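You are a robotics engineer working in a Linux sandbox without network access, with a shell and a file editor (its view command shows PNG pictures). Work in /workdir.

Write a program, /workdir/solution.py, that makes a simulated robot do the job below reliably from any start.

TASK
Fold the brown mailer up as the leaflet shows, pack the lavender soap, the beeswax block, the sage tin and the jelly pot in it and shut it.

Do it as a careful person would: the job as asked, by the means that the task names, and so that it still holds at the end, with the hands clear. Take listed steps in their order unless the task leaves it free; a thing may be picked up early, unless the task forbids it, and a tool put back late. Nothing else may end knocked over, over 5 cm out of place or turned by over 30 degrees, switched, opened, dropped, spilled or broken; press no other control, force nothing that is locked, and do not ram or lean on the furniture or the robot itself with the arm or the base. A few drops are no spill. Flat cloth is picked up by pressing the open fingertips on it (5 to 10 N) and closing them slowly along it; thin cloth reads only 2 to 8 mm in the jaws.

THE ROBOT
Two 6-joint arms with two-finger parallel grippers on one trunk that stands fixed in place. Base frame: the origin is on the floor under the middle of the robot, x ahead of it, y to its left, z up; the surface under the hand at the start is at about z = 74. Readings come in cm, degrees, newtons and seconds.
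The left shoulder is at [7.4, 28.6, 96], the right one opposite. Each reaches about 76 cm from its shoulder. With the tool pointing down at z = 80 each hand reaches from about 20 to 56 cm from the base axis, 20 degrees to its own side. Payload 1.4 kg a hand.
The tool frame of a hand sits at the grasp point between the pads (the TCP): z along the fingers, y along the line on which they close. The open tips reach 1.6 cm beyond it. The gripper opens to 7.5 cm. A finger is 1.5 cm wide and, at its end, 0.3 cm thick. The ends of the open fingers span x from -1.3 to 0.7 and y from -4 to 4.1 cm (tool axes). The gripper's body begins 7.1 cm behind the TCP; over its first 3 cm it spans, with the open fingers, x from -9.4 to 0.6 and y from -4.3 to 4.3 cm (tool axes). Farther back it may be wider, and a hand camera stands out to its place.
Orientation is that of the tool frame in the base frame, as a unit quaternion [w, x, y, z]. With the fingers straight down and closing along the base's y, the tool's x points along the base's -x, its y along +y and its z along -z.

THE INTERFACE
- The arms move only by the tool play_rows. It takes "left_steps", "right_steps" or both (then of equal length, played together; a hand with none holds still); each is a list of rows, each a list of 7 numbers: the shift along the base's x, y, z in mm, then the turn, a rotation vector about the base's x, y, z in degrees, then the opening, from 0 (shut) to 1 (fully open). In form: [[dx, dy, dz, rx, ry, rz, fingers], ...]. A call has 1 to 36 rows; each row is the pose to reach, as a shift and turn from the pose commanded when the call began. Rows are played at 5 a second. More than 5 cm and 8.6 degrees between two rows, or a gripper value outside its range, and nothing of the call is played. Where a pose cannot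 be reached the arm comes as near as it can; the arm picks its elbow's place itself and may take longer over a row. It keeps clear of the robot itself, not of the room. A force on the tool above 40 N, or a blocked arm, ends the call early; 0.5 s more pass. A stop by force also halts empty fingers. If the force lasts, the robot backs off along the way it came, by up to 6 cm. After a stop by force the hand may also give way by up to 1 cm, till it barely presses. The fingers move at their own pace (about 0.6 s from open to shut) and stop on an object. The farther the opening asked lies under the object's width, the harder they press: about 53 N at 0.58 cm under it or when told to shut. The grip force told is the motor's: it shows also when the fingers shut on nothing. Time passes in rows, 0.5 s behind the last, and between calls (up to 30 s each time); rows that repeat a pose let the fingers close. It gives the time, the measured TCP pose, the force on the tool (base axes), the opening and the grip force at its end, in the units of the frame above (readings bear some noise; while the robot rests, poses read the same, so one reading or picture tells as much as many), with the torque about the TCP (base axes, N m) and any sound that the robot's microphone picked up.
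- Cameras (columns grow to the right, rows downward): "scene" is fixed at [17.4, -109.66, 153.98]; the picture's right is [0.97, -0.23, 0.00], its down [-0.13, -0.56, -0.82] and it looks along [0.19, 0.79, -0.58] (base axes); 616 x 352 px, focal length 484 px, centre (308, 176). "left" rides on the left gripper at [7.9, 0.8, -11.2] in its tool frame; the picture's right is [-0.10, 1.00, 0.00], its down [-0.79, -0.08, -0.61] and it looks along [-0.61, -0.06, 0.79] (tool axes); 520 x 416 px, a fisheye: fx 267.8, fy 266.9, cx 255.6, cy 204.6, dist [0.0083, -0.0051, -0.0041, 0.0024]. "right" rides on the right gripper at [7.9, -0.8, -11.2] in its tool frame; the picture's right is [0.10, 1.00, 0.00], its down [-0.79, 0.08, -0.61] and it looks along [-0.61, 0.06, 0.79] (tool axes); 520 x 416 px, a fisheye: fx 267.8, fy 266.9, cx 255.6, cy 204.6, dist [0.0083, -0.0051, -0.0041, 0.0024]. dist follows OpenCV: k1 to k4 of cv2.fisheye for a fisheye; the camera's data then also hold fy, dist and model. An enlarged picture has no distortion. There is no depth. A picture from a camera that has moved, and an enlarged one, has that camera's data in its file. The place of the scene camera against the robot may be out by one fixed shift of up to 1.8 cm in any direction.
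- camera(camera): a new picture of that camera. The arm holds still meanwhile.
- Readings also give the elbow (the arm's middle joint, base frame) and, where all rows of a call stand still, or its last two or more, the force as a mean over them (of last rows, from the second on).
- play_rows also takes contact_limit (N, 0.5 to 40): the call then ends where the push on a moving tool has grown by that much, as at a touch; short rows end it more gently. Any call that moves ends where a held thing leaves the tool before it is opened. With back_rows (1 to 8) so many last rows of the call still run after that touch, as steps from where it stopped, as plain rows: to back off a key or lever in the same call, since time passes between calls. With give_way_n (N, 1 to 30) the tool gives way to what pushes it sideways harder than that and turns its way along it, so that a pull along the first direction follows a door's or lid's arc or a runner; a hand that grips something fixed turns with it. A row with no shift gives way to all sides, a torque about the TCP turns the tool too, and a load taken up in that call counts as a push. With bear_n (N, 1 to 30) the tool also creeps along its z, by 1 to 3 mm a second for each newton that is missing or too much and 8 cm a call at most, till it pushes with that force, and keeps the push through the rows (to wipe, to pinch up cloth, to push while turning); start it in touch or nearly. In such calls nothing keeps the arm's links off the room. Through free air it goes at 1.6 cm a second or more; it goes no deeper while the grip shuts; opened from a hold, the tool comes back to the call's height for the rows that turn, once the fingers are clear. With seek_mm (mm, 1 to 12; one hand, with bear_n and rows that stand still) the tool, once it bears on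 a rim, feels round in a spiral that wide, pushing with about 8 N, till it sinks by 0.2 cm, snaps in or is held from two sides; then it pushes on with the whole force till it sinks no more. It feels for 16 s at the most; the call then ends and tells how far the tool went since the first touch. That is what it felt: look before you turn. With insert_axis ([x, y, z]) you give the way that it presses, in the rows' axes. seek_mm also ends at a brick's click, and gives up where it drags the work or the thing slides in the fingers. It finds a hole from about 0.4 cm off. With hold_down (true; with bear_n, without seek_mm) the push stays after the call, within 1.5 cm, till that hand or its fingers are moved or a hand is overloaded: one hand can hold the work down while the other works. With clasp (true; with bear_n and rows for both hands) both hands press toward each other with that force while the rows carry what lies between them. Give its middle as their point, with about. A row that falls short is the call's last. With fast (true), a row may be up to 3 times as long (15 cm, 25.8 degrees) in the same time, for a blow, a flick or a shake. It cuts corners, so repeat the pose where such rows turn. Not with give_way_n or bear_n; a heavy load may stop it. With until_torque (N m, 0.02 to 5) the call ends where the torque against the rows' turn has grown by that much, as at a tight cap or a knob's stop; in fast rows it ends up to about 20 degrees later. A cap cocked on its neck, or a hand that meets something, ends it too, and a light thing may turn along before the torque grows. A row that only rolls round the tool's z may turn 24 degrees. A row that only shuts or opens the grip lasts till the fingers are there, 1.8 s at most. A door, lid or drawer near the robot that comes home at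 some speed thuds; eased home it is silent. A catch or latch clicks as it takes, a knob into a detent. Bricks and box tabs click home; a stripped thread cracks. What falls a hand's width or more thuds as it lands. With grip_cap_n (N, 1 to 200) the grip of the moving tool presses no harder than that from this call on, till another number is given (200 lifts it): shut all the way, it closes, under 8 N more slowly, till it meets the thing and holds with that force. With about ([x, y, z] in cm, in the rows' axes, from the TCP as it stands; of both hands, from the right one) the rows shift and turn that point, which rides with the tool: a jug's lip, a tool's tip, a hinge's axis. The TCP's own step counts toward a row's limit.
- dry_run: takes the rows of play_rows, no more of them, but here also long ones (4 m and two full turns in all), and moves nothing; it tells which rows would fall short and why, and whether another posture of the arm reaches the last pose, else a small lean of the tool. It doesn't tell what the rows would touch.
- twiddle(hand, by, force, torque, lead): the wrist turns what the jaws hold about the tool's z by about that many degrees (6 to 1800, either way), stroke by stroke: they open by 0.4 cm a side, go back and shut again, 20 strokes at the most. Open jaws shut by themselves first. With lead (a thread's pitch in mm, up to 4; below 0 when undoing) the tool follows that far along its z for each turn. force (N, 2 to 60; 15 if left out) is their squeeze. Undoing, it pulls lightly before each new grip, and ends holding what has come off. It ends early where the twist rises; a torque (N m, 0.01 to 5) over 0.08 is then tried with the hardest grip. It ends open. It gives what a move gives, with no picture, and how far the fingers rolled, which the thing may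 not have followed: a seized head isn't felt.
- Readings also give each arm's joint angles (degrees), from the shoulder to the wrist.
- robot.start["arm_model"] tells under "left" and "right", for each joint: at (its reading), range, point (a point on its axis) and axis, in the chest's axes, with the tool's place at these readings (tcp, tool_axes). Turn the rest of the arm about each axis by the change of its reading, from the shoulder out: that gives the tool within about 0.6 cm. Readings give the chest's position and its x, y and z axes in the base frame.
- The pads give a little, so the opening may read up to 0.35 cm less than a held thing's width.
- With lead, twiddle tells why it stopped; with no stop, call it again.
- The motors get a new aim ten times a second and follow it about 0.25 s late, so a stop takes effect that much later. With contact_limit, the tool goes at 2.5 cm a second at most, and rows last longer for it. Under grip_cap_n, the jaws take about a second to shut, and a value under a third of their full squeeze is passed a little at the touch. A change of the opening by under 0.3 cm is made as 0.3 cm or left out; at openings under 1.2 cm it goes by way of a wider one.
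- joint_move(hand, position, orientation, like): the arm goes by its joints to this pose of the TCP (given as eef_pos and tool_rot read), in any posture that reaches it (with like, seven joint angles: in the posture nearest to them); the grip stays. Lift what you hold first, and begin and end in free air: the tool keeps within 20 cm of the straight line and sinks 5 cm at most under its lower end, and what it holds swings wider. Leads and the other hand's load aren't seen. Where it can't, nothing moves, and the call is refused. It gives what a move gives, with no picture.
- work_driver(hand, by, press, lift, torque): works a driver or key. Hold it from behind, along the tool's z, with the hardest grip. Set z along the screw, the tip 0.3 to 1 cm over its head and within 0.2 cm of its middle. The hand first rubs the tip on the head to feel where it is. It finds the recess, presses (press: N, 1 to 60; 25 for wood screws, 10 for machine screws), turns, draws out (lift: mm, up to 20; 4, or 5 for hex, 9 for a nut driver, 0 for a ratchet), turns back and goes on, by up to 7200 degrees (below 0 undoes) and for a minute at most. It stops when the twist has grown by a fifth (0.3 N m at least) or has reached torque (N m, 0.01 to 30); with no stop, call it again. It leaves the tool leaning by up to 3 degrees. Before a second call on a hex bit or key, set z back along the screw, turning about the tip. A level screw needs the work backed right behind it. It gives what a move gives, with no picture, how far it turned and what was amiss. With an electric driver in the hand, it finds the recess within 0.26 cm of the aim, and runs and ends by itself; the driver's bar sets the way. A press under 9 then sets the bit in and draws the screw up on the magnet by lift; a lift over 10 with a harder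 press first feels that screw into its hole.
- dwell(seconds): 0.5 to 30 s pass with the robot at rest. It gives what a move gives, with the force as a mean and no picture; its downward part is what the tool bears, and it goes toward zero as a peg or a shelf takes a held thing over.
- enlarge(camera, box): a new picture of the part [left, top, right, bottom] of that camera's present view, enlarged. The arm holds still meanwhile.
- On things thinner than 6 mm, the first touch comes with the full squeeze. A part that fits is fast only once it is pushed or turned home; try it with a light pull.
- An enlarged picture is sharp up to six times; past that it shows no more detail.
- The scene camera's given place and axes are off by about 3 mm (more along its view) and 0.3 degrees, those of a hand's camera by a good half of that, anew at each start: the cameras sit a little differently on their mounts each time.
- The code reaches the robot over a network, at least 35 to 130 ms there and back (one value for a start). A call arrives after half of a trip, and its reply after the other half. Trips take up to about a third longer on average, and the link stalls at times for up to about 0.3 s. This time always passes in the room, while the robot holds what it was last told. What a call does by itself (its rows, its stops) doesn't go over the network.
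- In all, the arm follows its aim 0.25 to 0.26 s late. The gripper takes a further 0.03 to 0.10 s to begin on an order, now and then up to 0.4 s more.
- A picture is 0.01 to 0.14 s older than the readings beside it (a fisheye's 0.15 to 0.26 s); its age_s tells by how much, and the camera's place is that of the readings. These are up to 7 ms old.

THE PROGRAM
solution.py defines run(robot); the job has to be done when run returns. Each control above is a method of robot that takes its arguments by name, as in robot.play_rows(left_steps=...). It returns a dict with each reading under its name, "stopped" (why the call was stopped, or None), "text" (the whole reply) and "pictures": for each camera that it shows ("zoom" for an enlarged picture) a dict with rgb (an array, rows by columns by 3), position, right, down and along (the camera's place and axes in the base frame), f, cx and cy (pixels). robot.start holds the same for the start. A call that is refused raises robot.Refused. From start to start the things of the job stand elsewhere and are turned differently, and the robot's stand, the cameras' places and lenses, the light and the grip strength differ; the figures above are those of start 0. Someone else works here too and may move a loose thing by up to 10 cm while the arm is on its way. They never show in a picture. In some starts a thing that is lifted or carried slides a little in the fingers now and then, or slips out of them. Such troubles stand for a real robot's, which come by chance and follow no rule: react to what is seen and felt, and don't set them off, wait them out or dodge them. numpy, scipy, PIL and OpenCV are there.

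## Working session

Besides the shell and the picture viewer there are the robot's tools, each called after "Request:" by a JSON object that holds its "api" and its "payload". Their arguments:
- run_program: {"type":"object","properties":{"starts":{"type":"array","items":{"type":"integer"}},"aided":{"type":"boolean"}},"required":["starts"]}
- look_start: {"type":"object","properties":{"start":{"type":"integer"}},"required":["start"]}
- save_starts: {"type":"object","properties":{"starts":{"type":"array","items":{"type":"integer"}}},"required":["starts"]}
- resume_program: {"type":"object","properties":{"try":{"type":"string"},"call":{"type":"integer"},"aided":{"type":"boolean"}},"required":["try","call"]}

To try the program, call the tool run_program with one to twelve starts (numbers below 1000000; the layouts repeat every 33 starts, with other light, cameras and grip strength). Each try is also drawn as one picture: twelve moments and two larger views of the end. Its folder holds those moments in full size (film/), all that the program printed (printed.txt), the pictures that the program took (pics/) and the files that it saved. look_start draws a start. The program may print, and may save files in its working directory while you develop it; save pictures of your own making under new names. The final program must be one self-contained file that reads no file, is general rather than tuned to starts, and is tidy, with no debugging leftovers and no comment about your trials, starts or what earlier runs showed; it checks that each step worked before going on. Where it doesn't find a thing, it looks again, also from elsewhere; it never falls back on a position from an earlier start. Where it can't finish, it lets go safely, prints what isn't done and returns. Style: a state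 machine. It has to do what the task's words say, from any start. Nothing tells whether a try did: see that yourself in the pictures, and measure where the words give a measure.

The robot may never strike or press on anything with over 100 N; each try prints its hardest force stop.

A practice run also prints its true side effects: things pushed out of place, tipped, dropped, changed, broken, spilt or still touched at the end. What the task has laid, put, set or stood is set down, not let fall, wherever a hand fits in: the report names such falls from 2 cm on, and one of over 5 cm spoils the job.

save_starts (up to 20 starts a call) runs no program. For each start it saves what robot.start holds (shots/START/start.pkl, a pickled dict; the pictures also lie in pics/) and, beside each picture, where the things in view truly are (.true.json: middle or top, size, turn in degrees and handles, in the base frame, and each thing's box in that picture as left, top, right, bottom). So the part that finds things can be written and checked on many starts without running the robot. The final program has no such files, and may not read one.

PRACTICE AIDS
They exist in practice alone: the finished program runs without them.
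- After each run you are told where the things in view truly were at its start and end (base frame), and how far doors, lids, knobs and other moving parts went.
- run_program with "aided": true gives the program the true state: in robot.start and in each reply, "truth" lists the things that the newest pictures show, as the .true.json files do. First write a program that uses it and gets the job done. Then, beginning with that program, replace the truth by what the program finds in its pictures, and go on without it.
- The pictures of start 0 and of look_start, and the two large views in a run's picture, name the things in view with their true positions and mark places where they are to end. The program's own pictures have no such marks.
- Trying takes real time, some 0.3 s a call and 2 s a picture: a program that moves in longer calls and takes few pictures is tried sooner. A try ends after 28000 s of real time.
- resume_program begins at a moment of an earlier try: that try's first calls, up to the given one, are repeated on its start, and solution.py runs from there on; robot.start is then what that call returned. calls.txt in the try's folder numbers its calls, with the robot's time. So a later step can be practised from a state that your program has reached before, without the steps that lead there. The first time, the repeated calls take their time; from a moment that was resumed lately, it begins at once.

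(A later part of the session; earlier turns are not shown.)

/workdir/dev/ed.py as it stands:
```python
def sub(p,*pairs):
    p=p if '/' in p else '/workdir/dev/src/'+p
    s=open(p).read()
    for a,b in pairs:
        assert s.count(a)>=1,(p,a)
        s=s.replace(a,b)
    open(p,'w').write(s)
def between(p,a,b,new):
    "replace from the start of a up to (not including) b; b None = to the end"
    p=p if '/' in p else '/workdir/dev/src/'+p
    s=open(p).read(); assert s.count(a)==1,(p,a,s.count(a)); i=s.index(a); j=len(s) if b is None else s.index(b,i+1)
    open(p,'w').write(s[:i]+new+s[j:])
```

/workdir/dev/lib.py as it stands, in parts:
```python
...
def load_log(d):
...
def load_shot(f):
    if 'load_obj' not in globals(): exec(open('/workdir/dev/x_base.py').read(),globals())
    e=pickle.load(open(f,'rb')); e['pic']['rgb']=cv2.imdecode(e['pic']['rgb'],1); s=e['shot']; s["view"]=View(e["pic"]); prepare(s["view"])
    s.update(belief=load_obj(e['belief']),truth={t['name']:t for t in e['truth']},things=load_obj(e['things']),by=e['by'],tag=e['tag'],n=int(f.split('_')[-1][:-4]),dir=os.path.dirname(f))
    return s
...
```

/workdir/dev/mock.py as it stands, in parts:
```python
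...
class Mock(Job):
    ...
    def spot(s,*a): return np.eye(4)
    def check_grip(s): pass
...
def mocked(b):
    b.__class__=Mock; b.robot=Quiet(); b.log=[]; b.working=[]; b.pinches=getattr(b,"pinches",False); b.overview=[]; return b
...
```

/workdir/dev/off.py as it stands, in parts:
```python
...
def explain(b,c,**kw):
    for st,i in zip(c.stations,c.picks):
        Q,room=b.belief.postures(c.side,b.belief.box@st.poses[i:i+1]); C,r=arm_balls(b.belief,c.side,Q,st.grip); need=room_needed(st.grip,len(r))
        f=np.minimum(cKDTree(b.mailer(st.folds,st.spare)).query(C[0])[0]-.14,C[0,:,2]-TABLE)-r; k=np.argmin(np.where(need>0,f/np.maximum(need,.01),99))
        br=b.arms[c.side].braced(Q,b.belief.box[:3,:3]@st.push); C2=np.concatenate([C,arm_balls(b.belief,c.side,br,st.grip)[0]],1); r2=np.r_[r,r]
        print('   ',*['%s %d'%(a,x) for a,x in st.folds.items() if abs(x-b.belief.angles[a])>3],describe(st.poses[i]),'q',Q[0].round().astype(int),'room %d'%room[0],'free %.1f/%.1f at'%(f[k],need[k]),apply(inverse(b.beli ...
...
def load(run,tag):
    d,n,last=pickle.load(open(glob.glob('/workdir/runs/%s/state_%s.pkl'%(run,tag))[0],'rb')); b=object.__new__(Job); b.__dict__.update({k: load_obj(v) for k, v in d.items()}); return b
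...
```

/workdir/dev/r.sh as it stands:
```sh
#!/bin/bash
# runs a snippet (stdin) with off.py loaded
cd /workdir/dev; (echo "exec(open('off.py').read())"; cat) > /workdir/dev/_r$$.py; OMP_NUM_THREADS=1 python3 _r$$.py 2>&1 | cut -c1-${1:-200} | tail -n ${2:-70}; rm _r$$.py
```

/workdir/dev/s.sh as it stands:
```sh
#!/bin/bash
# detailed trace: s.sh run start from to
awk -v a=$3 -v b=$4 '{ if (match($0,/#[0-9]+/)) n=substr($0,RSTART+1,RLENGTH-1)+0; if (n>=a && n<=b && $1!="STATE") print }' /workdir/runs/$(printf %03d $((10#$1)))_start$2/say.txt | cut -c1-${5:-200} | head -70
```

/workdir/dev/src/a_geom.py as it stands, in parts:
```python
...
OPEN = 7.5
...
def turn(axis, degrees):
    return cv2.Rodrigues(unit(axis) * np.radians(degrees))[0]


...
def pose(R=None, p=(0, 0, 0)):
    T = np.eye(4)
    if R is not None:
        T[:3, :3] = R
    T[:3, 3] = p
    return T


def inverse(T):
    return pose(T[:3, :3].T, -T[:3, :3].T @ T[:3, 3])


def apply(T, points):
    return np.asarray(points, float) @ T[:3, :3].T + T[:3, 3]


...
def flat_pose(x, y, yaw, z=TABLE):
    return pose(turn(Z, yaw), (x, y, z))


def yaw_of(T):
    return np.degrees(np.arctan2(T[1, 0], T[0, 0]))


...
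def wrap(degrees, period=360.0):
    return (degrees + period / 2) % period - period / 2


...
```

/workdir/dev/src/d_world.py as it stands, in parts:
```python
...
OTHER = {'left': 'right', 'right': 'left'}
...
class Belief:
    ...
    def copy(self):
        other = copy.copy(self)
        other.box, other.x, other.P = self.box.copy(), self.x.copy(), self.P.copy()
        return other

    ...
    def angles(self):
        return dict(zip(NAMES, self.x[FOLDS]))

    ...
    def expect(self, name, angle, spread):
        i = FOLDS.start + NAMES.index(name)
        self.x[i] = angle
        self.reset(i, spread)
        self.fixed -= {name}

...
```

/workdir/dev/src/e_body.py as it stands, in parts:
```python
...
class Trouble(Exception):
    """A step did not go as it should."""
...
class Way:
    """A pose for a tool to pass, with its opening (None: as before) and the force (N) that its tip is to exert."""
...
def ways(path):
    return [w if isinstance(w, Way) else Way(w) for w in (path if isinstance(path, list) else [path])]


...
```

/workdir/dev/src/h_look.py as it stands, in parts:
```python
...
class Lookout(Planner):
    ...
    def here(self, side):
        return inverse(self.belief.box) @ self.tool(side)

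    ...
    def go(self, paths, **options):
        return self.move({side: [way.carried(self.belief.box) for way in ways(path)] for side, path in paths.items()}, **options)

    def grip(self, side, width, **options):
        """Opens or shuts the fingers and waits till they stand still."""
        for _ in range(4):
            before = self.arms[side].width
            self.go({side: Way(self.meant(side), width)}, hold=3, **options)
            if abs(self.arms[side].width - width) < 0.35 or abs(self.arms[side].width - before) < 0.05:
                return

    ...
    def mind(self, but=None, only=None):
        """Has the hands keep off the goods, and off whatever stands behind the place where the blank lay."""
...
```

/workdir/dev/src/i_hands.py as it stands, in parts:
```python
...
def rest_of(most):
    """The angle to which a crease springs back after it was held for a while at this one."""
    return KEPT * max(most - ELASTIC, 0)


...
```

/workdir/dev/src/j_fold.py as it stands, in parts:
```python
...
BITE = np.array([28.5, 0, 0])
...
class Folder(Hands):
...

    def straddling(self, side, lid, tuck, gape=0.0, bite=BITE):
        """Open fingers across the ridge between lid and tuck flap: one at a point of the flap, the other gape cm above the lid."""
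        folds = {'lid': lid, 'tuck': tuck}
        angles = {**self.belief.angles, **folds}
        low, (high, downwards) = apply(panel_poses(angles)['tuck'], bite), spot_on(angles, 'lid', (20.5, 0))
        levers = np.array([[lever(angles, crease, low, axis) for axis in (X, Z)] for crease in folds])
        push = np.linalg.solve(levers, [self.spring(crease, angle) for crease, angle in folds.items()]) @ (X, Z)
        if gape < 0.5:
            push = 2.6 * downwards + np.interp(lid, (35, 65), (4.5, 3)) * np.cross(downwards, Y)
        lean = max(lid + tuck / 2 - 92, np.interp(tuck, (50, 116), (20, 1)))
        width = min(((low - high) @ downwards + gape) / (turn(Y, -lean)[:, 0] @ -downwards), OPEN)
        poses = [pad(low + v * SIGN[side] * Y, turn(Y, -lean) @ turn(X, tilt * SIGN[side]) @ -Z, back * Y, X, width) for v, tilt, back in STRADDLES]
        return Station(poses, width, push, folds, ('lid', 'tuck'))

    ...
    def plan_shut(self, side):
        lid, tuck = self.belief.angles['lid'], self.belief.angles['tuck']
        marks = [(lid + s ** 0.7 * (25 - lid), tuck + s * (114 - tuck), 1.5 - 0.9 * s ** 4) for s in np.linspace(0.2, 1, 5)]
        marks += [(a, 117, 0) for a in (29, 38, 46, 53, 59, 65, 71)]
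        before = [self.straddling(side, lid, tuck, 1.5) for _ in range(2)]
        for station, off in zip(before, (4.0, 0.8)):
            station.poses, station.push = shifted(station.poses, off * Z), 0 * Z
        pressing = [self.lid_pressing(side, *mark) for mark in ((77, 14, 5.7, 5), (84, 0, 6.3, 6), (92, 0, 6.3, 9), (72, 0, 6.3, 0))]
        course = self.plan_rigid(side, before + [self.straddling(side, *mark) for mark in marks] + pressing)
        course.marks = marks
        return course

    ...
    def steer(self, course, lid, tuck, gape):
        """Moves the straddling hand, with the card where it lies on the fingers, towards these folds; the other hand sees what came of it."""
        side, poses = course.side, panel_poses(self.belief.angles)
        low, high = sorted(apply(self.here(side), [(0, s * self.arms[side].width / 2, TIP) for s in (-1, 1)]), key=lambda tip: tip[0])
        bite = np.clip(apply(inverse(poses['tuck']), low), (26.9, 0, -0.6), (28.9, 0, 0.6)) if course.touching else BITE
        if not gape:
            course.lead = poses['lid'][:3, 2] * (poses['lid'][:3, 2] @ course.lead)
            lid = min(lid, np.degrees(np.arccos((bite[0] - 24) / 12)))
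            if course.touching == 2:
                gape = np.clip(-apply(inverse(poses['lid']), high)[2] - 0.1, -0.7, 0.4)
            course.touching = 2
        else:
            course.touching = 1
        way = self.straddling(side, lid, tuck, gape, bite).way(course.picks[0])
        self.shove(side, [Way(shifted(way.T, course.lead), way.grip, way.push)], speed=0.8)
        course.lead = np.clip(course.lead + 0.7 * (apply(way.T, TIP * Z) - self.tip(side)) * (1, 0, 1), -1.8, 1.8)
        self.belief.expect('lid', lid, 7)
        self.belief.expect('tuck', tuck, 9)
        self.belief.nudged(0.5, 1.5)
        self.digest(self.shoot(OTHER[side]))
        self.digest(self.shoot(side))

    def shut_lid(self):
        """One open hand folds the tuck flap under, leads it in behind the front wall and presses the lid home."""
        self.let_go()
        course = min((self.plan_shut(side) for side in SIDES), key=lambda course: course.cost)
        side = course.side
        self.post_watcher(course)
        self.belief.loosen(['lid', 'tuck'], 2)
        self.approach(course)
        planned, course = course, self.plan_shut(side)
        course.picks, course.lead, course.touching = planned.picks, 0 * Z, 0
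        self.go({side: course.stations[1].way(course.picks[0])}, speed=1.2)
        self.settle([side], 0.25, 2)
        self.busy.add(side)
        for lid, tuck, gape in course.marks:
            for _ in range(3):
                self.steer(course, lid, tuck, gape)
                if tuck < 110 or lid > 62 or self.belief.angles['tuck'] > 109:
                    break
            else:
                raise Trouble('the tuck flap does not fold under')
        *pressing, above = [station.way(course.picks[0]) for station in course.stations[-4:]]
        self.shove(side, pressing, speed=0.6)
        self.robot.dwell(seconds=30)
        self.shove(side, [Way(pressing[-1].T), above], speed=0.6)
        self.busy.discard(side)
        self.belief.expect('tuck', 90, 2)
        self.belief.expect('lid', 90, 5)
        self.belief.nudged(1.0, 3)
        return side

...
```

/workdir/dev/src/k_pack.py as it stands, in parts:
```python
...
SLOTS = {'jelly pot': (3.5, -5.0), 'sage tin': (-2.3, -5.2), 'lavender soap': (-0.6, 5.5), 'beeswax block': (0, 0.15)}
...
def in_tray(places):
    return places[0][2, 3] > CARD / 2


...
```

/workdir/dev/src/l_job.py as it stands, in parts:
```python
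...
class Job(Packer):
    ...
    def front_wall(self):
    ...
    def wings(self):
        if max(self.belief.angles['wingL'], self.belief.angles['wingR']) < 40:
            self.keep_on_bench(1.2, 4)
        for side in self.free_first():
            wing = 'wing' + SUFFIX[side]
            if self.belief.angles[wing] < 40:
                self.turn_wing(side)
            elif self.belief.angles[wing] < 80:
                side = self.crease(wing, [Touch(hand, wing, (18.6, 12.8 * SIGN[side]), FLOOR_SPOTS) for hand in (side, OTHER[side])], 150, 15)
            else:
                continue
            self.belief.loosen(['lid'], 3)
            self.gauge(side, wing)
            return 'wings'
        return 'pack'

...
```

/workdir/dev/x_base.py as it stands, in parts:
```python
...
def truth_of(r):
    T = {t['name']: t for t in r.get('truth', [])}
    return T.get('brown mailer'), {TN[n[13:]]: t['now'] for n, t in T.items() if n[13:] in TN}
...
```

```bash
cd /workdir/dev && python3 - <<'E'
from ed import *
sub('j_fold.py',
("def straddling(self, side, lid, tuck, gape=0.0, bite=BITE):","def straddling(self, side, lid, tuck, gape=0.0, bite=BITE, narrowest=0.0):"),
("width = min(((low - high) @ downwards + gape) / (turn(Y, -lean)[:, 0] @ -downwards), OPEN)","width = np.clip(((low - high) @ downwards + gape) / (turn(Y, -lean)[:, 0] @ -downwards), narrowest, OPEN)"),
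("""        way = self.straddling(side, lid, tuck, gape, bite).way(course.picks[0])
""","""        # The wings may stop a flap that is folded under; closing the fingers further would then squeeze the ridge out of them.
        narrowest = self.arms[side].grip * (self.belief.angles['tuck'] > 110)
        way = self.straddling(side, lid, tuck, gape, bite, narrowest).way(course.picks[0])
"""),
("tuck + s * (114 - tuck), 1.5 - 0.9 * s ** 4)","tuck + s * (112 - tuck), 1.5 - 0.9 * s ** 4)"),
)
E
cat src/k_pack.py; cat src/h_look.py
```

```text
# ---------------------------------------------------------------- carrying the goods

SLOTS = {'jelly pot': (3.5, -5.0), 'sage tin': (-2.3, -5.2), 'lavender soap': (-0.6, 5.5), 'beeswax block': (0, 0.15)}


def slot_of(thing):
    return flat_pose(*SLOTS[thing.name], 0, CARD)


def in_tray(places):
    return places[0][2, 3] > CARD / 2


class Packer(Folder):
    """Takes the goods up and sets them down."""

    def __init__(self, robot):
        super().__init__(robot)
        self.carried = self.held = None

    def plan_setting(self, side, thing, held, places, width, heights):
        """How a hand is to stand at a thing that lies at one of these places, and above it."""
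        settings, dislike = thing.settings()
        poses = (np.array(places)[:, None] @ settings @ held).reshape(-1, 4, 4)
        return self.plan_rigid(side, [Station(poses, width, dislike=np.tile(dislike, len(places)))]
                               + [Station(shifted(poses, z * Z), width) for z in heights])

    def plan_take(self, side, thing, lean):
        return self.plan_setting(side, thing, thing.held(lean), [inverse(self.belief.box) @ thing.pose], min(thing.size[1] + 2.6, OPEN), (4,))

    def plan_put(self, side, thing, held, places):
        return self.plan_setting(side, thing, held, places, thing.size[1] + 0.7, (3.5, 7.2) if in_tray(places) else (2.3,))

    def plan_carry(self, thing, places):
        """The hand and the lean of its fingers with which a thing gets to one of these places best."""
        best, weight = (AWKWARD, None, None), 1.7 if in_tray(places) else 1.0
        for side in sorted(SIDES, key=lambda side: -SIGN[side] * thing.pose[1, 3]):
            for lean in (35, 25, 40, 30, 45, 15, 0) if in_tray(places) else (25, 35, 15, 45, 0, -12, -24):
                take = self.plan_take(side, thing, lean).cost * weight if best[0] > 0.7 else AWKWARD
                if take < best[0]:
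                    put = self.plan_put(side, thing, thing.held(lean), places).cost / weight
                    best = min(best, (max(take, put) + 0.3 * min(take, put), side, lean), key=lambda plan: plan[0])
        return best[1:]

    def spot(self, side, thing, shift, degrees, clearly=1.0):
        """Fits a thing to a picture from close by; gives the motion from where it was thought to be."""
        before = thing.pose
        found, score = thing.fit(*self.sight(self.shoot(side)), before, shift, 0.5, degrees)
        if score < clearly * thing.least:
            thing.pose = None
            raise Trouble(f'the {thing.name} is not where it was')
        thing.pose = pose(turn(Z, wrap(yaw_of(found) - yaw_of(before), 180)) @ before[:3, :3], found[:3, 3])
        return thing.pose @ inverse(before)

    def take_up(self, thing, places):
        self.let_go()
        self.mind(but=thing)
        side, lean = self.plan_carry(thing, places)
        if side is None:
            raise NoRoom(f'no hand can carry the {thing.name}')
        self.retire(OTHER[side])
        for shift, degrees in ((1.6, 60), (0.8, 15), (0.8, 15)):
            self.mind(but=thing)
            course = self.plan_take(side, thing, lean)
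            self.mind()
            if course.cost >= AWKWARD:
                raise Trouble(f'the {side} hand finds no room at the {thing.name}')
            self.bring(side, course.ways[1])
            self.settle([side])
            planned = self.belief.box @ course.ways[0].T
            down = self.spot(side, thing, shift, degrees) @ planned
            if np.less(gap(planned, down), (1.0, 8)).all():
                break
        self.move({side: [shifted(down, 3.5 * Z), down]}, speed=1.2)
        self.settle([side], 0.2, 2)
        self.busy.add(side)
        self.grip(side, 0, grip_cap_n=25)
        self.carrier, self.carried = side, thing
        self.held = thing.held(np.degrees(np.arctan2(-down[2, 0], -down[2, 2])))
        self.check_grip()
        self.move({side: shifted(down, 2.3 * Z)}, speed=1.0)
        self.check_grip()
        self.mind(but=thing)
        self.fit_held(self.shoot(side))

    def check_grip(self):
        thing = self.carried
        if abs(self.arms[self.carrier].width + 0.2 - thing.size[1]) > 0.55:
            self.carrier = self.carried = thing.pose = None
            raise Trouble(f'the {thing.name} is not in the fingers')

    def fit_held(self, shot):
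        found, score = self.carried.fit(shot['view'], shot['mount'], inverse(self.held), 0.4, 0.3, 2)
        if score > self.carried.least:
            found[1, 3] = 0
            self.held = inverse(found)

    def set_down(self, places):
        side, thing = self.carrier, self.carried
        self.mind(but=thing)
        course = self.plan_put(side, thing, self.held, places)
        if course.cost >= 2 * AWKWARD:
            raise NoRoom(f'the {side} hand finds no room to set the {thing.name} down')
        setting, rise = course.ways[0].T @ inverse(self.held), course.ways[-1].T[2, 3] - course.ways[0].T[2, 3]
        self.bring(side, Way(course.ways[-1].T), load=thing.load(self.held))
        self.settle([side])
        self.check_grip()
        self.fit_held(self.watch(side) if rise > 5 else self.shoot(side))
        down = setting @ self.held
        for height in (4.2, 2.0) if rise > 5 else (1.2,):
            self.go({side: shifted(down, height * Z)}, speed=1.0)
            self.settle([side], tries=2)
        self.go({side: shifted(down, -0.35 * Z)}, speed=0.5)
        self.check_grip()
        self.grip(side, course.ways[0].grip if rise > 5 else thing.size[1] + 2)
        place = self.tool(side) @ inverse(self.held)
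        thing.pose = flat_pose(*place[:2, 3], yaw_of(place), TABLE + places[0][2, 3])
        self.carrier = self.carried = None
        clear = shifted(down, 2.5 * (Z - down[2, 1] * down[:3, 1]))
        self.go({side: [clear, shifted(clear, (max(rise, 4) - 2.5) * Z)]}, speed=1.0, grip_cap_n=200)
        self.busy.discard(side)
        self.mind()
        self.spot(side, thing, 0.8, 15, 0.5)
        self.mind()


# ---------------------------------------------------------------- moving about and looking

SURVEY = (42, 2), (34, 30), (56, 28)
WIDER_SURVEY = (24, 46), (46, 48), (62, 12), (30, 14)


class Lookout(Planner):
    """Moves the hands in the mailer's frame, and keeps track of the mailer and the goods."""

    def __init__(self, robot):
        super().__init__(robot)
        self.things = make_things()
        self.busy = set()
        self.lenses = {side: View(robot.start['pictures'][side]) for side in SIDES}
        self.mounts = {side: inverse(self.arms[side].read_pose) @ self.lenses[side].read_pose for side in SIDES}
        self.far_end = 58.0
        self.mind()

    def here(self, side):
        return inverse(self.belief.box) @ self.tool(side)

    def meant(self, side):
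        return inverse(self.belief.box) @ self.aimed(side)

    def tip(self, side):
        return apply(self.here(side), TIP * Z)

    def go(self, paths, **options):
        return self.move({side: [way.carried(self.belief.box) for way in ways(path)] for side, path in paths.items()}, **options)

    def grip(self, side, width, **options):
        """Opens or shuts the fingers and waits till they stand still."""
        for _ in range(4):
            before = self.arms[side].width
            self.go({side: Way(self.meant(side), width)}, hold=3, **options)
            if abs(self.arms[side].width - width) < 0.35 or abs(self.arms[side].width - before) < 0.05:
                return

    def bring(self, side, way, load=None):
        """Takes a hand to a pose through free air; the other hand makes room if it is idle."""
        way, other = way.carried(self.belief.box), OTHER[side]
        centres, radii = arm_balls(self.belief, side, self.posture(side, way.T), OPEN)
        if room_between(centres, radii, self.balls(other))[0] < 5:
            self.retire(other)
        path = self.route(side, way, load)
        if path is None and other not in self.busy:
            self.retire(other)
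            path = self.route(side, way, load)
        if path is None or not self.follow(side, path, self.arms[side].grip if way.grip is None else way.grip):
            raise Trouble(f'the {side} hand did not get to {np.round(way.T[:3, 3], 1)}')

    def retire(self, side):
        s = SIGN[side]
        way = Way(hand((31, 32 * s, TABLE + 22), leaning(-50 * s, 28), heading(150 * s)))
        if side not in self.busy and gap(way.T, self.aimed(side))[0] > 1.5:
            path = self.route(side, way)
            if path is None or not self.follow(side, path, 0):
                raise Trouble(f'the {side} hand cannot get out of the way')

    def reach_for(self, side, T):
        """Moves a hand straight towards a pose, as far as the arm reaches."""
        start = self.meant(side)
        for s in np.linspace(1, 0.1, 10):
            with contextlib.suppress(Trouble):
                return self.go({side: blend(start, T, s)}, speed=1.5)

    def mind(self, but=None, only=None):
        """Has the hands keep off the goods, and off whatever stands behind the place where the blank lay."""
        goods = [thing.points() for thing in (self.things if only is None else only) if thing.pose is not None and thing is not but]
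        behind = np.array([(self.far_end + 2 + 0.6 * z, y, TABLE + z) for y in range(-34, 35, 2) for z in range(0, 30, 2)])
        for thing in self.things:
            if thing.pose is not None:
                behind = behind[np.linalg.norm(behind - thing.pose[:3, 3], axis=1) > 8]
        self.cloud = np.vstack([behind] + goods)

    def sight(self, shot):
        return shot['view'], self.belief.tool(shot['side'], shot['q']) @ shot['mount']

    def overlook(self, side, point, distance, slant=0):
        """A picture from above a point (base frame), or from so many degrees off the vertical."""
        poses = viewing(np.array(point, float), distance)
        moved = np.abs(self.belief.postures(side, poses)[0] - self.arms[side].q).max(axis=1)
        off = np.degrees(np.arccos(-(ATTITUDES @ SIGHT)[:, 2])) - slant
        course = self.plan_rigid(side, [Station(inverse(self.belief.box) @ poses, dislike=(off / 36) ** 2 + moved / 300)])
        if course.cost < AWKWARD:
            self.bring(side, course.ways[0])
        return self.shoot(side)

    def doubt(self):
        """Allows that the mailer has slid a little, and that the folds last worked on did not come out as expected."""
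        self.belief.nudged(1.2, 4)
        self.belief.loosen([name for name, doubt in self.belief.doubts.items() if doubt > 6.5], 35)
        self.belief.loosen([name for name, angle in self.belief.angles.items() if abs(angle) > 5], 6)

    def glance(self, side):
        """Looks at the mailer from where a hand is; gives the picture, or None if that does not show it about where it was."""
        shot = self.shoot(side)
        share = self.digest(shot)
        if share is None or share >= FOUND:
            return shot
        self.doubt()
        return shot if (self.digest(shot, SURE) or 0) >= SURE else None

    def watch(self, side):
        shot = self.glance(side)
        if not shot:
            raise Trouble('the mailer is not where it was')
        return shot

    def arrive(self, side, way):
        """Takes a hand to a pose and looks at the mailer from there, or from above if it shows badly from there."""
        self.bring(side, way)
        self.settle([side])
        if not self.glance(side):
            if (self.digest(self.overlook(side, self.belief.box[:3, 3], 32, 25), SURE) or 0) < SURE:
                raise Trouble('the mailer is not where it was')
            self.bring(side, way)
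            self.settle([side])

    def locate_mailer(self, shots, shift, degrees):
        """Searches these pictures for the mailer; tells whether it was found."""
        before = self.belief.copy()
        if shift:
            self.belief.box = search_mailer([self.sight(shot) for shot in shots], self.belief.angles, self.belief.box, shift, degrees)
        self.belief.forget_place(2.0, 4.0)
        if max(self.digest(shot) or 0 for shot in shots) > SURE:
            return True
        self.belief = before
        return False

    def locate_goods(self, shots):
        """Takes each missing thing to lie where these pictures agree best that it does."""
        for thing in reversed(self.things):
            if thing.pose is None:
                taken = np.array([other.pose[:3, 3] for other in self.things if other.pose is not None] + [0 * Z])
                found = [(place, score) for shot in shots for place, score in thing.sightings(*self.sight(shot))
                         if cdist([place[:3, 3]], taken).min() > 3.2]
                if found:
                    places, scores = map(np.array, zip(*found))
                    votes = (cdist(places[:, :2, 3], places[:, :2, 3]) < 4.5) * scores ** 2
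                    near = votes[votes.sum(axis=1).argmax()]
                    if near.sum() > thing.least ** 2:
                        thing.pose = flat_pose(*(near @ places[:, :2, 3] / near.sum()), yaw_of(places[near.argmax()]))

    def clearness(self, side, T, name, angle):
        """How much a hand's camera would tell of a fold."""
        view, camera, angles = self.lenses[side], T @ self.mounts[side], {**self.belief.angles, name: angle}
        edges = visible_edges(view, camera, angles)
        edges = subset(edges, edges['pixel'][:, 1] < 160 + 1.4 * np.abs(edges['pixel'][:, 0] - view.centre[0]))
        balls = self.balls(OTHER[side])
        centres = apply(inverse(self.belief.box @ camera), balls[:, :3])
        along = np.clip(edges['point'] @ centres.T / dots(edges['point'], edges['point'])[:, None], 0, 1)
        edges = subset(edges, (np.linalg.norm(along[..., None] * edges['point'][:, None] - centres, axis=2) > balls[:, 3] + 0.5).all(axis=1))
        slopes = np.minimum(np.abs(edge_slopes(view, camera, angles, edges)[1][:, NAMES.index(name)]), 1)
        return slopes ** 2 @ np.where(edges['outline'], 1, 0.4) * min(edges['outline'].sum() / 80, 1)

    def vantage(self, side, name, used):
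        """A pose from which a fold shows well, unlike those that were used."""
        angle = self.belief.angles[name]
        middle = apply(panel_poses(self.belief.angles)[name], PANEL_POINTS[name].mean(axis=0))
        station = Station(viewing(middle, 25))
        cost = self.awkwardness(side, station, self.balls(OTHER[side]))
        cost += np.abs(self.belief.postures(side, self.belief.box @ station.poses)[0] - self.arms[side].q).max(axis=1) / 200
        cost += 3 * (tree_of(self.mailer()).query(apply(self.belief.box, station.poses[:, :3, 3]))[0] < 5)
        for T in used:
            cost += 3 * (ATTITUDES @ SIGHT @ (T[:3, :3] @ SIGHT) > 0.9)
        order = np.argsort(cost)[:max(1, (cost < 1.3).sum())]
        picks = order[np.unique(np.round(3.5 * ATTITUDES[order] @ SIGHT), axis=0, return_index=True)[1]]
        return station.poses[min(picks, key=lambda i: cost[i] - sum(np.log(0.3 + self.clearness(side, station.poses[i], name, a))
                                                                    for a in (angle, angle - 20)))]

    def inspect(self, side, name):
        """Measures a fold, from new places till a picture agrees with what was expected or with another picture."""
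        guesses, used, misses = [(self.belief.angles[name], np.clip(1.5 * self.belief.doubts[name], 6, 15))], [], 0
        for _ in range(4):
            used.append(self.vantage(side, name, used))
            self.bring(side, Way(used[-1], 0))
            self.belief.expect(name, guesses[0][0], 35)
            misses += not self.glance(side)
            if misses > 1:
                raise Trouble('the mailer is not where it was')
            angle = self.belief.angles[name]
            if self.belief.doubts[name] < 6:
                if any(abs(angle - guess) < within for guess, within in guesses):
                    return angle
                guesses.append((angle, 6))
        self.belief.expect(name, guesses[-1][0], 8)
        return guesses[-1][0]
```

```bash
cd /workdir/dev && cat sh.py | head -30; cat src/g_things.py; ./r.sh <<'E'
for d in sorted(glob.glob('/workdir/runs/091*')):
    L=load_log(d); S={}; out={}
    for e in L:
        for t in e['r'].get('truth',[]): S[t['name']]=t
        m,a=truth_of({'truth':list(S.values())})
        if m and a.get('tuck',0)<20:
            for n in SLOTS:
                if n in S:
                    c=apply(inverse(flat_pose(*m['centre'][:2],m['yaw']+90)),S[n]['centre'])
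                    if abs(c[:2]).max()<9 and c[2]<2.5 and any(t['name']==n for t in e['r'].get('truth',[])):
                        v=np.r_[c[:2]-SLOTS[n],wrap(S[n]['yaw']-m['yaw']-90,180)*(n[0] in 'lb')]
                        out.setdefault(n,[v,v])[1]=v
    if out: print(d[-2:],*['%s %s %s'%(n.split()[1],v[0][:2],v[1]) for n,v in out.items()])
E
```

```text
# sh.py run_start n n n : overlay of the posterior (green) on shots -> m.png
from off import *
import sys
ims=[]
for n in sys.argv[2:]:
    s=load_shot('/workdir/runs/%s/shot_%s.pkl'%(sys.argv[1],n)); B,share=observe(s['belief'],s)
    im=show_look(B,s,1.2); cv2.putText(im,'%s %s'%(n,share and round(share,2)),(5,20),0,.7,(255,0,0),2); ims.append(im)
cols=min(3,len(ims)); ims+=[0*ims[0]]*(-len(ims)%cols)
cv2.imwrite('m.png',np.vstack([np.hstack(ims[i:i+cols]) for i in range(0,len(ims),cols)]))


# ---------------------------------------------------------------- the goods

WORK_AREA = 10, 78, 62


def plum(brown, green):
    return ramp(0.25 * brown - green, 0.08, 0.15) * ramp(-green, -0.02, 0.04) * ramp(brown, 0.02, 0.12)


def sage(brown, green):
    return ramp(green - 0.3 * brown, 0.02, 0.12) * ramp(-brown, -0.7, -0.5)


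def lavender(brown, green):
    return ramp(-green - 0.4 * brown, 0.06, 0.2)


def honey(brown, green):
    return ramp(brown, 0.45, 0.8) * ramp(green - 0.24 * brown, -0.035, 0.015)


def prism_edges(corners, low, high, step=0.6):
    """Samples (point, way along, normals of the two faces, way out) on the edges of an upright prism."""
    rows = []
    normals = [np.cross(unit(b - a), Z) for a, b in zip(corners, np.roll(corners, -1, axis=0))]
    for a, b, n, before in zip(corners, np.roll(corners, -1, axis=0), normals, np.roll(normals, 1, axis=0)):
        for p, q, m in ((a + low * Z, b + low * Z, -Z), (a + high * Z, b + high * Z, Z), (a + low * Z, a + high * Z, before)):
            count = max(1, round(np.linalg.norm(q - p) / step))
            rows += [(p + (k + 0.5) / count * (q - p), (q - p) / count, n, m, n + m) for k in range(count)]
    return np.array(rows)


def painted(edges, face, out):
    """The same samples as the border of a colour on one of their faces."""
    return np.stack([edges[:, 0], edges[:, 1], edges[:, face], 0 * edges[:, 0], edges[:, out]], axis=1)


def circle(diameter):
    return np.array([heading(a) for a in range(0, 360, 15)]) * diameter / 2


def oblong(length, width):
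    return np.array([(1, 1, 0), (-1, 1, 0), (-1, -1, 0), (1, -1, 0)]) * (length / 2, width / 2, 0)


class Thing:
    """One of the goods. Its frame lies in the middle of its underside, x along its length."""

    def __init__(self, name, size, least, tint, tinted, plain=np.zeros((0, 5, 3))):
        """least: the score below which a picture does not show it; tinted: the edges at which its colour ends; plain: the other edges of its outline."""
        self.name, self.size, self.round, self.tint = name, np.array(size), size[0] == size[1], tint
        self.edges, self.tinted = np.vstack([tinted, plain]), np.arange(len(tinted) + len(plain)) < len(tinted)
        rim = prism_edges(circle(size[0]) if self.round else oblong(*size[:2]), 0, 0)[:, 0]
        self.shell = np.unique(np.vstack([rim + z * Z for z in np.linspace(0.3, size[2], 5)] + [rim * k + size[2] * Z for k in (0.3, 0.65)]), axis=0)
        self.least, self.pose = least, None

    def likeness(self, view, poses, reach):
        """For each of its poses (camera's frame), how well the picture bears out its colour's border and its outline."""
        points, along, first, second, out = np.einsum('kij,mnj->nkmi', poses[:, :3, :3], self.edges, optimize=True)
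        points = points + poses[:, None, :3, 3]
        across = np.cross(along, points)
        length = np.linalg.norm(across, axis=2) + 1e-9
        weights = length * (((first * points).sum(axis=2) < 0) != ((second * points).sum(axis=2) < 0))
        across *= (np.sign((across * out).sum(axis=2)) * reach / view.f[0] * np.linalg.norm(points, axis=2) / length)[..., None]
        soft = cv2.GaussianBlur(view.colours, (0, 0), 0.8)
        image = cv2.GaussianBlur(np.dstack([view.colours, self.tint(soft[..., 1], soft[..., 2])]), (0, 0), reach / 2.5)
        step = sample(image, view.project(points - across)) - sample(image, view.project(points + across))
        values = np.where(self.tinted, step[..., 3], ramp(np.abs(step[..., :3]) @ (0.7, 1, 2), 0.05, 0.4))
        shares = [(values * weights)[:, k].sum(axis=1) / (weights[:, k].sum(axis=1) + 1e-9) for k in (self.tinted, ~self.tinted) if k.any()]
        return np.mean(shares, axis=0)

    def fit(self, view, camera, guess, shift, rise, degrees):
        """Its pose near a guess (both in the camera pose's frame of reference), and how well it fits."""
        random, best = np.random.default_rng(0), np.zeros((1, 4))
        spread = np.array([shift, shift, rise, 0 if self.round else degrees])
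        pixels = view.f[0] / np.linalg.norm(guess[:3, 3] - camera[:3, 3])
        for count, scale, reach in ((400, 1.0, 0.45), (200, 0.3, 0.25), (120, 0.1, 0.12), (80, 0.04, 0.12)):
            draws = np.vstack([best, best[random.integers(len(best), size=count)] + scale * random.normal(size=(count, 4))])
            poses = np.tile(np.eye(4), (len(draws), 1, 1))
            poses[:, :3, :3], poses[:, :3, 3] = turns(Z, draws[:, 3] * spread[3]).as_matrix(), draws[:, :3] * spread[:3]
            scores = self.likeness(view, inverse(camera) @ guess @ poses, max(reach * pixels, 1.8))
            order = np.argsort(0.01 * draws[:, 2] ** 2 - scores)
            best = draws[order[:8]]
        return guess @ poses[order[0]], scores[order[0]]

    def sightings(self, view, camera):
        """Poses on the table (base frame) at which the picture may show it, with their scores."""
        soft = cv2.GaussianBlur(view.colours, (0, 0), 1.2)
        glow = cv2.GaussianBlur(self.tint(soft[..., 1], soft[..., 2]) * ramp(soft[..., 0], -1.9, -1.5), (0, 0), 5)
        rows, columns = np.nonzero((glow == cv2.dilate(glow, np.ones((25, 25), np.uint8))) & (glow > 0.04))
        found = []
        for k in np.argsort(-glow[rows, columns]):
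            ray = camera[:3, :3] @ view.rays([columns[k], rows[k]])
            place = camera[:3, 3] + ray * (TABLE + self.size[2] / 2 - camera[2, 3]) / min(ray[2], -1e-3)
            if WORK_AREA[0] < place[0] < WORK_AREA[1] and abs(place[1]) < WORK_AREA[2] and ray[2] < -0.45 and len(found) < 4:
                ring = view.project(apply(inverse(camera), place + np.vstack([circle(self.size[0] + d) for d in (3, 6)])))
                ground = ramp(sample(view.bare + view.card, ring[None]).mean(), 0.4, 0.75)
                if ground > 0:
                    place, score = self.fit(view, camera, flat_pose(*place[:2], 0), 1.3, 0.8, 90)
                    found.append((place, score * ground))
        return found

    def points(self):
        return apply(self.pose, self.shell)

    def held(self, lean):
        """The tool's pose (own frame) as it holds the thing by its sides, the fingers leaning like this."""
        along = leaning(0, lean)
        tip = self.size[2] / 2 * Z + 0.7 * along
        tip[2] = max(tip[2], 0.5 + 0.6 * abs(along[0]))
        return hand(tip, along, -X)

    def load(self, held):
        """Balls (tool frame) that fill it as it is held."""
        radius = self.size[2] / 2 + 0.3
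        reach = np.maximum(self.size[:2] / 2 - 0.7 * radius, 0)
        centres = [(x * reach[0], y * reach[1], self.size[2] / 2) for x in (-1, 0, 1) for y in (-1, 1)]
        return np.c_[apply(inverse(held), centres), np.full(6, radius)]

    def settings(self):
        """The ways in which it can be taken up or set down, turned and a little tilted, and how bad each is."""
        yaws = range(0, 360, 15 if self.round else 180)
        tilts = [(X, 0)] + [(X, a * s) for a in (6, 12, 17, 24, 30) for s in (1, -1)] + [(Y, 8), (Y, -8)]
        poses = [pose(turn(Z, yaw) @ turn(axis, tilt), abs(np.radians(tilt)) * (self.size[1::-1] @ axis[:2]) / 2 * Z)
                 for yaw in yaws for axis, tilt in tilts]
        return np.array(poses), np.array([(tilt / 20) ** 2 for _ in yaws for _, tilt in tilts])


def make_things():
    jar, lid = prism_edges(circle(3.95), 0.1, 3.0), prism_edges(circle(4.2), 3.0, 3.85)
    band, bar = prism_edges(oblong(2.95, 4.3), 0.1, 2.38), prism_edges(oblong(6.8, 4.2), 0.1, 2.3)
    ends = band[:, 2:4, 0] != 0
    return [Thing('jelly pot', (4.3, 4.3, 3.9), 0.45, plum, painted(jar[jar[:, 3, 2] != 0], 2, 3), np.vstack([jar[jar[:, 3, 2] < 1], lid[lid[:, 3, 2] > -1]])),
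            Thing('sage tin', (4.9, 4.9, 2.4), 0.25, sage, prism_edges(circle(4.75), 0.08, 2.38)),
            Thing('lavender soap', (7.0, 4.4, 2.4), 0.25, lavender,
                  np.vstack([band[~ends.any(axis=1)], painted(band[ends[:, 0]], 3, 2), painted(band[ends[:, 1]], 2, 3)]), bar[np.abs(bar[:, 0, 0]) > 1.5]),
            Thing('beeswax block', (6.4, 3.2, 2.0), 0.32, honey, prism_edges(oblong(6.28, 3.08), 0.06, 1.94))]
34 pot [-0.9 -0.5] [-1.3 -0.7 -0. ] tin [-0.   0.3] [-0.1  0.3 -0. ] soap [-0.4 -0.6] [-0.5 -0.1 -1. ] block [-0.5  0.3] [-0.5  0.3  2. ]
35 pot [-0.5 -0.1] [-0.7 -0.4  0. ] tin [0.4 0.6] [ 0.1 -0.2  0. ] soap [-0.2 -0.7] [-0.2  0.1 -3. ] block [-0.   0.1] [-0.1  0.2 -1. ]
37 pot [-0.6 -0.6] [-0.8 -0.7  0. ] tin [-0.   0.5] [-0.   0.6 -0. ] soap [-0.5 -0.7] [-0.6  0.  -1. ] block [-0.3 -0. ] [-0.3  0.2 -1. ]
39 pot [-0.8  1. ] [-1.   0.8  0. ] tin [-0.3  0.6] [-0.4  0.6  0. ] soap [-0.3 -0.7] [-0.4 -0.5  0. ] block [-0.6  0.1] [-0.6  0.2  2. ]
41 pot [-0.7 -0.7] [-0.9 -0.8  0. ] tin [-0.1  0.6] [-0.2  0.5  0. ] soap [-0.2 -0.8] [-0.3 -0.1 -2. ] block [ 0.1 -0.1] [ 0.  -0.2  0. ]
47 pot [ 0.  -0.7] [-0.1 -0.7  0. ] tin [-0.1  0.7] [-0.2  0.7  0. ] soap [-0.3 -1. ] [-0.4 -0.6 -2. ] block [-0.2  0.1] [-0.3  0.2  1. ]
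48 pot [0.  0.2] [-0.1  0.   0. ] tin [-0.1  0.7] [-0.   0.4  0. ] soap [-0.5 -0.8] [-0.6 -0.1  0. ] block [ 0.1 -0. ] [-0.1  0.1 -4. ]
49 pot [-0.8 -0.8] [-1.  -0.9 -0. ] tin [-0.1  0.4] [-0.2  0.4 -0. ] soap [-0.6 -1.1] [-0.7 -0.6  3. ] block [-0.5  0.2] [-0.5  0.3  1. ]
50 pot [-0.5 -0.3] [-0.7 -0.5 -0. ] tin [0.3 0.6] [ 0.3  0.7 -0. ] soap [-0.3 -0.6] [-0.1  0.3 -1. ] block [-0.3  0.3] [-0.3  0.5 -2. ]
```

```bash
cd /workdir/dev && python3 - <<'E'
from ed import *
sub('k_pack.py',("{'jelly pot': (3.5, -5.0), 'sage tin': (-2.3, -5.2), 'lavender soap': (-0.6, 5.5), 'beeswax block': (0, 0.15)}","{'jelly pot': (3.6, -4.7), 'sage tin': (-2.3, -5.2), 'lavender soap': (-0.4, 5.2), 'beeswax block': (0.1, 0)}"))
sub('l_job.py',("for hand in (side, OTHER[side])], 150, 15)","for hand in (side, OTHER[side])], 147, 15)"))
E
./r.sh <<'E'
ims=[]
for r,n in (('35',637),('41',655),('49',715),('47',707),('47',746),('39',849)):
    import os
    while not os.path.exists('/workdir/runs/091_start%s/shot_%d.pkl'%(r,n)): n-=1
    s=load_shot('/workdir/runs/091_start%s/shot_%d.pkl'%(r,n)); im=s['view'].rgb[...,::-1].copy(); cv2.putText(im,'%s %d'%(r,n),(5,20),0,.7,(255,0,0),2); ims.append(im)
cv2.imwrite('m.png',np.vstack([np.hstack(ims[:3]),np.hstack(ims[3:])]))
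E
grep -h "spot" ../runs/091_start{34,35,37,41,49}/say.txt | cut -c1-110 | head -5
```

```text
#609 pack !! #637 Tro the sage tin is not where it was @ spot<set_down<towards_slot | tL 83(b90) iL 96(b90)
#624 pack !! #655 Tro the sage tin is not where it was @ spot<set_down<towards_slot | 
#687 pack !! #715 Tro the sage tin is not where it was @ spot<set_down<towards_slot | tL 83(b90) iL 96(b90)
```

View /workdir/dev/m.png

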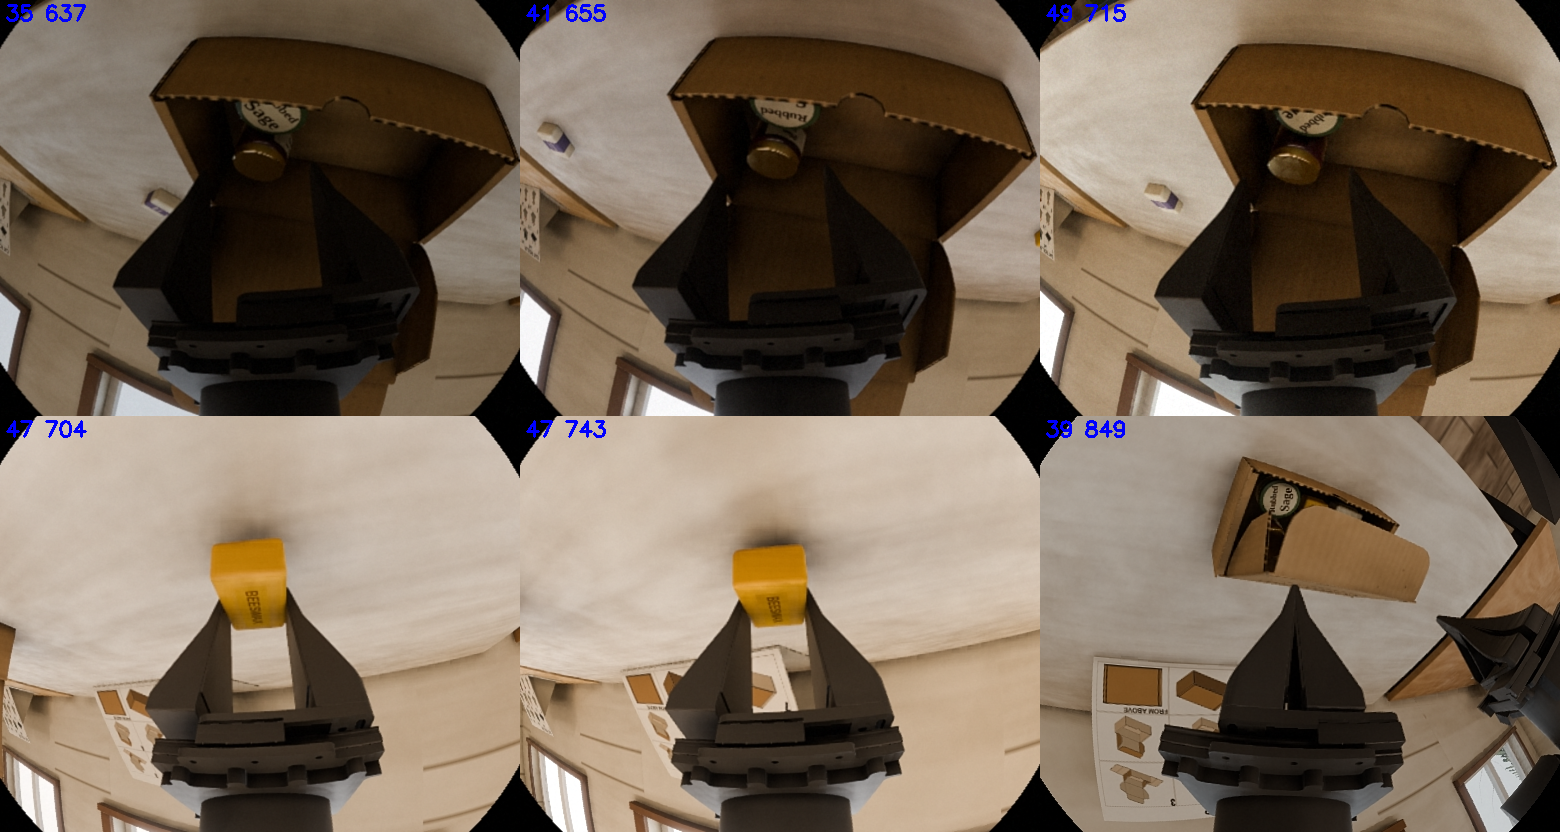

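```bash
cd /workdir/dev && python3 - <<'E'
from ed import *
sub('k_pack.py',("""        self.check_grip()
        self.grip(side, course.ways[0].grip if""","""        self.check_grip()
        if self.here(side)[2, 3] > down[2, 3] + 1.0:
            self.go({side: Way(course.ways[-1].T)})
            raise Trouble(f'the {thing.name} does not get down to its place')
        self.grip(side, course.ways[0].grip if"""),
("""        self.mind()
        self.spot(side, thing, 0.8, 15, 0.5)
        self.mind()
""","""        if not in_tray(places):
            self.spot(side, thing, 0.8, 15, 0.5)
        self.mind()
"""))
sub('j_fold.py',("""                raise Trouble('the tuck flap does not fold under')
""","""                self.belief.expect('lid', 0.6 * self.belief.angles['lid'], 8)
                self.belief.expect('tuck', rest_of(tuck), 8)
                raise Trouble('the tuck flap does not fold under')
"""))
E
./r.sh <<'E'
import mock
b=mock.mocked(load('091_start33',201)); B=b.belief
print(B.box[:2,3],yaw_of(B.box),{k:round(v) for k,v in B.angles.items() if abs(v)>2},b.roles,b.far_end,[(g.name,g.pose[:2,3]) for g in b.things])
f=mock.Mock.approach
def ap(s,c): print(c.side,c.cost); explain(s,c); f(s,c)
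mock.Mock.approach=ap
try: b.front_wall()
except Exception as e: print(repr(e))
E
./s.sh 91 42 253 296 150 | grep -v "look" | head -30; grep -n "def plan_rigid" -A22 src/f_plan.py; grep -n "def awkwardness" -A32 src/f_plan.py
```

```text
[42.8  0.3] -6.070298708845427 {'back': 84, 'backearR': -10} {'pry': 'left', 'push': 'left'} 70.43622564331903 [('jelly pot', array([ 33.8, -30.8])), ('sage tin', array([45.1, 36.1])), ('lavender soap
left inf
    (-5 -20 c-89) q [ 8 61 31 94 71 90] room -6 free 7.1/1.3 at [ 9.1 10.7 32.1] plate 18.0  dis 0.0 cost inf
    (-5 -20 c-89) q [10 57 51 78 70 92] room 10 free 1.6/1.3 at [ 8.6  8.8 26.9] plate 18.6  dis 0.0 cost 0.6
    (-5 -20 c-89) q [10 57 51 78 70 92] room 10 free 1.6/1.3 at [ 8.6  8.8 26.9] plate 18.6  dis 0.0 cost inf
    (-5 -20 c-89) q [10 57 51 78 70 92] room 10 free 1.6/1.3 at [ 8.6  8.8 26.9] plate 18.6  dis 0.0 cost inf
    (-5 -20 c-89) q [ 9 59 39 89 71 90] room 0 free 5.6/1.3 at [ 8.9 10.2 30.6] plate 18.3  dis 0.0 cost inf
NoRoom('the left hand finds no room')
#260 twist<seize<haul r[7.8 -10.8 10.3] lag[0.6 -0.1 0.2] F[2 0 0] w3.0 | 
#263 grip<seize<haul r[8.4 -11. 10.6] lag[0. 0.1 0.] F[-2 0 -1] w0.2 | 
#264 haul<keep_on_bench<fro r[6.9 -10.9 10.8] lag[-0.2 0. -0.3] F[0 0 0] w0.2 | BOX 41.6 -0.4 -4 t1 wingR 3
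#266 grip<release<haul r[8.4 -11. 10.6] lag[-0.1 0. -0.] F[0 -1 1] w2.0 | 
#267 reach_for<release<haul r[8.8 -17. 15.] lag[-0. -0. -0.1] F[-4 1 -1] w2.0 | 
   plan plan_push<choose<bend l 2.6 1s (10 0 c40) (29 0 c63) [-11.4  -3.2   5.9]
   plan plan_hold<choose<bend r 0.5 1s (-23 20 c95) (-23 20 c95) [ -0.3 -13.8   0.6]
   plan plan_push<choose<bend r 3.0 1s (10 0 c-40) (29 0 c-44) [-11.4   3.2   5.9]
   plan plan_hold<choose<bend l 0.3 1s (-10 -17 c-98) (-10 -17 c-98) [ 0.8 13.8  0.5]
#275 touch_down<hold r[-0.2 -13.7 1.6] lag[-0.2 -0.2 -0.3] F[-1 0 0] w0.0 | 
#278 touch_down<hold r[-0.3 -13.9 0.6] lag[-0. 0.1 -0.2] F[0 2 4] w0.0 | 
#279 bear_down<hold r[-0.2 -14.1 0.1] lag[-0.1 0.2 0.5] F[0 2 23] w0.0 | 
#285 bend<crease l[-12.3 -3.1 1.7] lag[1.7 -0.1 0.3] F[-4 0 4] w0.0 | front 13
#286 bend l[-2.8 -2.3 0.9] lag[0.1 -0.7 1.6] F[-1 2 2] w0.0 | front 32
#289 bend l[-7.4 -3.2 3.8] lag[0.1 -0.2 0.5] F[1 -2 -1] w0.0 | 
#290 reach_for<bend l[-9.3 -3.1 7.5] lag[-0. -0.3 0.2] F[1 -2 -1] w0.0 | 
#253 front_wall haul bend:front | BOX 41.7 -0.3 -4 front 32
#296 let_go<haul r[-0.8 -14.2 2.7] lag[0.4 0. 0.4] F[-1 0 -2] w0.0 | 
   plan plan_twist<plan_haul<< l inf 0s (-13 -20 c-85) (-13 -20 c-85) [10.2 13.7 17. ]
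   plan plan_twist<plan_haul<< r 0.1 0s (-5 61 c-117) (-5 61 c-117) [  8.8 -15.6  13.4]
#295 front_wall haul scoop_front:l | BOX 43.6 -0.6 0 front 44
   plan plan_twist<plan_haul<< l inf 0s (-14 -20 c-84) (-14 -20 c-84) [10.4 13.7 16.9]
   plan plan_twist<plan_haul<< r 0.1 0s (0 68 c-126) (0 68 c-126) [  8.7 -15.8  13. ]
311:    def plan_rigid(self, side, stations, **surroundings):
312-        """The course that takes the same pose of each station, with the least awkwardness."""
313-        costs = []
314-        for station in stations:
315-            costs.append(self.awkwardness(side, station, wanted=np.isfinite(costs[-1]) if costs else True, **surroundings))
316-        best = int(np.argmin(np.mean(costs, axis=0) + np.max(costs, axis=0)))
317-        return Course(side, stations, [best] * len(stations), max(cost[best] for cost in costs))
318-
319-    def plan_supple(self, side, stations, **surroundings):
320-        """The course with the least awkwardness and turning in all."""
321-        costs = [self.awkwardness(side, station, **surroundings) for station in stations]
322-        usable = [np.argsort(cost)[:max(1, min(500, np.isfinite(cost).sum()))] for cost in costs]
323-        quats = [Rot.from_matrix(station.poses[i, :3, :3]).as_quat() for station, i in zip(stations, usable)]
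324-        total, came = costs[0][usable[0]], []
325-        for k in range(1, len(stations)):
326-            turned = 2 * np.degrees(np.arccos(np.minimum(np.abs(quats[k - 1] @ quats[k].T), 1)))
327-            paths = total[:, None] + (turned / 32) ** 2 + np.maximum(turned - 35, 0)
328-            came.append(paths.argmin(axis=0))
329-            total = paths.min(axis=0) + costs[k][usable[k]]
330-        chain = [int(total.argmin())]
331-        for step in reversed(came):
332-            chain.insert(0, step[chain[0]])
333-        picks = [i[k] for i, k in zip(usable, chain)]
284:    def awkwardness(self, side, station, others=NOTHING, cloud=NOTHING[:, :3], wanted=True):
285-        """For each pose of a station, a cost that grows as it nears the joints' ends, the things, the robot or other balls."""
286-        arm, box = self.arms[side], self.belief.box if station.place is None else station.place
287-        Q, room = self.belief.postures(side, box @ station.poses)
288-        braced = arm.braced(Q, box[:3, :3] @ station.push)
289-        room = np.minimum(room, arm.chain.room(braced) + 2)
290-        total = np.full(len(Q), np.inf)
291-        i = np.flatnonzero((room > 3) & np.isfinite(station.dislike) & wanted)
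292-        if not len(i):
293-            return total
294-        centres, radii = arm_balls(self.belief, side, Q[i], station.grip)
295-        need = room_needed(station.grip, len(radii))
296-        k = need > 0
297-        card = tree_of(np.vstack([self.mailer(station.folds, station.spare, box), cloud]))
298-        free = np.minimum(room_to(card, centres[:, k], radii[k] + CARD / 2, 2 * need[k]), centres[:, k, 2] - TABLE - radii[k])
299-        cost = penalty(room[i] / 14) + penalty((free / need[k]).min(axis=1)) + station.dislike[i]
300-        keep = cost < max(cost.min(), AWKWARD) + 2
301-        i, cost, centres = i[keep], cost[keep], centres[keep]
302-        free = room_to(tree_of(self.cloud), centres, radii)
303-        cost += penalty((free / np.maximum(need, 0.4)).min(axis=1))
304-        centres, radii = np.concatenate([centres, arm_balls(self.belief, side, braced[i], station.grip)[0]], axis=1), np.r_[radii, radii]
305-        cost += penalty((room_to_plate(centres, radii) - self.plate_margin) / 2)
306-        for part in np.array_split(np.argsort(cost), 1 + len(i) * len(others) // 200000):
307-            if cost[part[0]] < total.min():
308-                total[i[part]] = cost[part] + penalty((room_between(centres[part], radii, others) - 1.5) / 3)
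309-        return total
310-
311-    def plan_rigid(self, side, stations, **surroundings):
312-        """The course that takes the same pose of each station, with the least awkwardness."""
313-        costs = []
314-        for station in stations:
315-            costs.append(self.awkwardness(side, station, wanted=np.isfinite(costs[-1]) if costs else True, **surroundings))
316-        best = int(np.argmin(np.mean(costs, axis=0) + np.max(costs, axis=0)))
```

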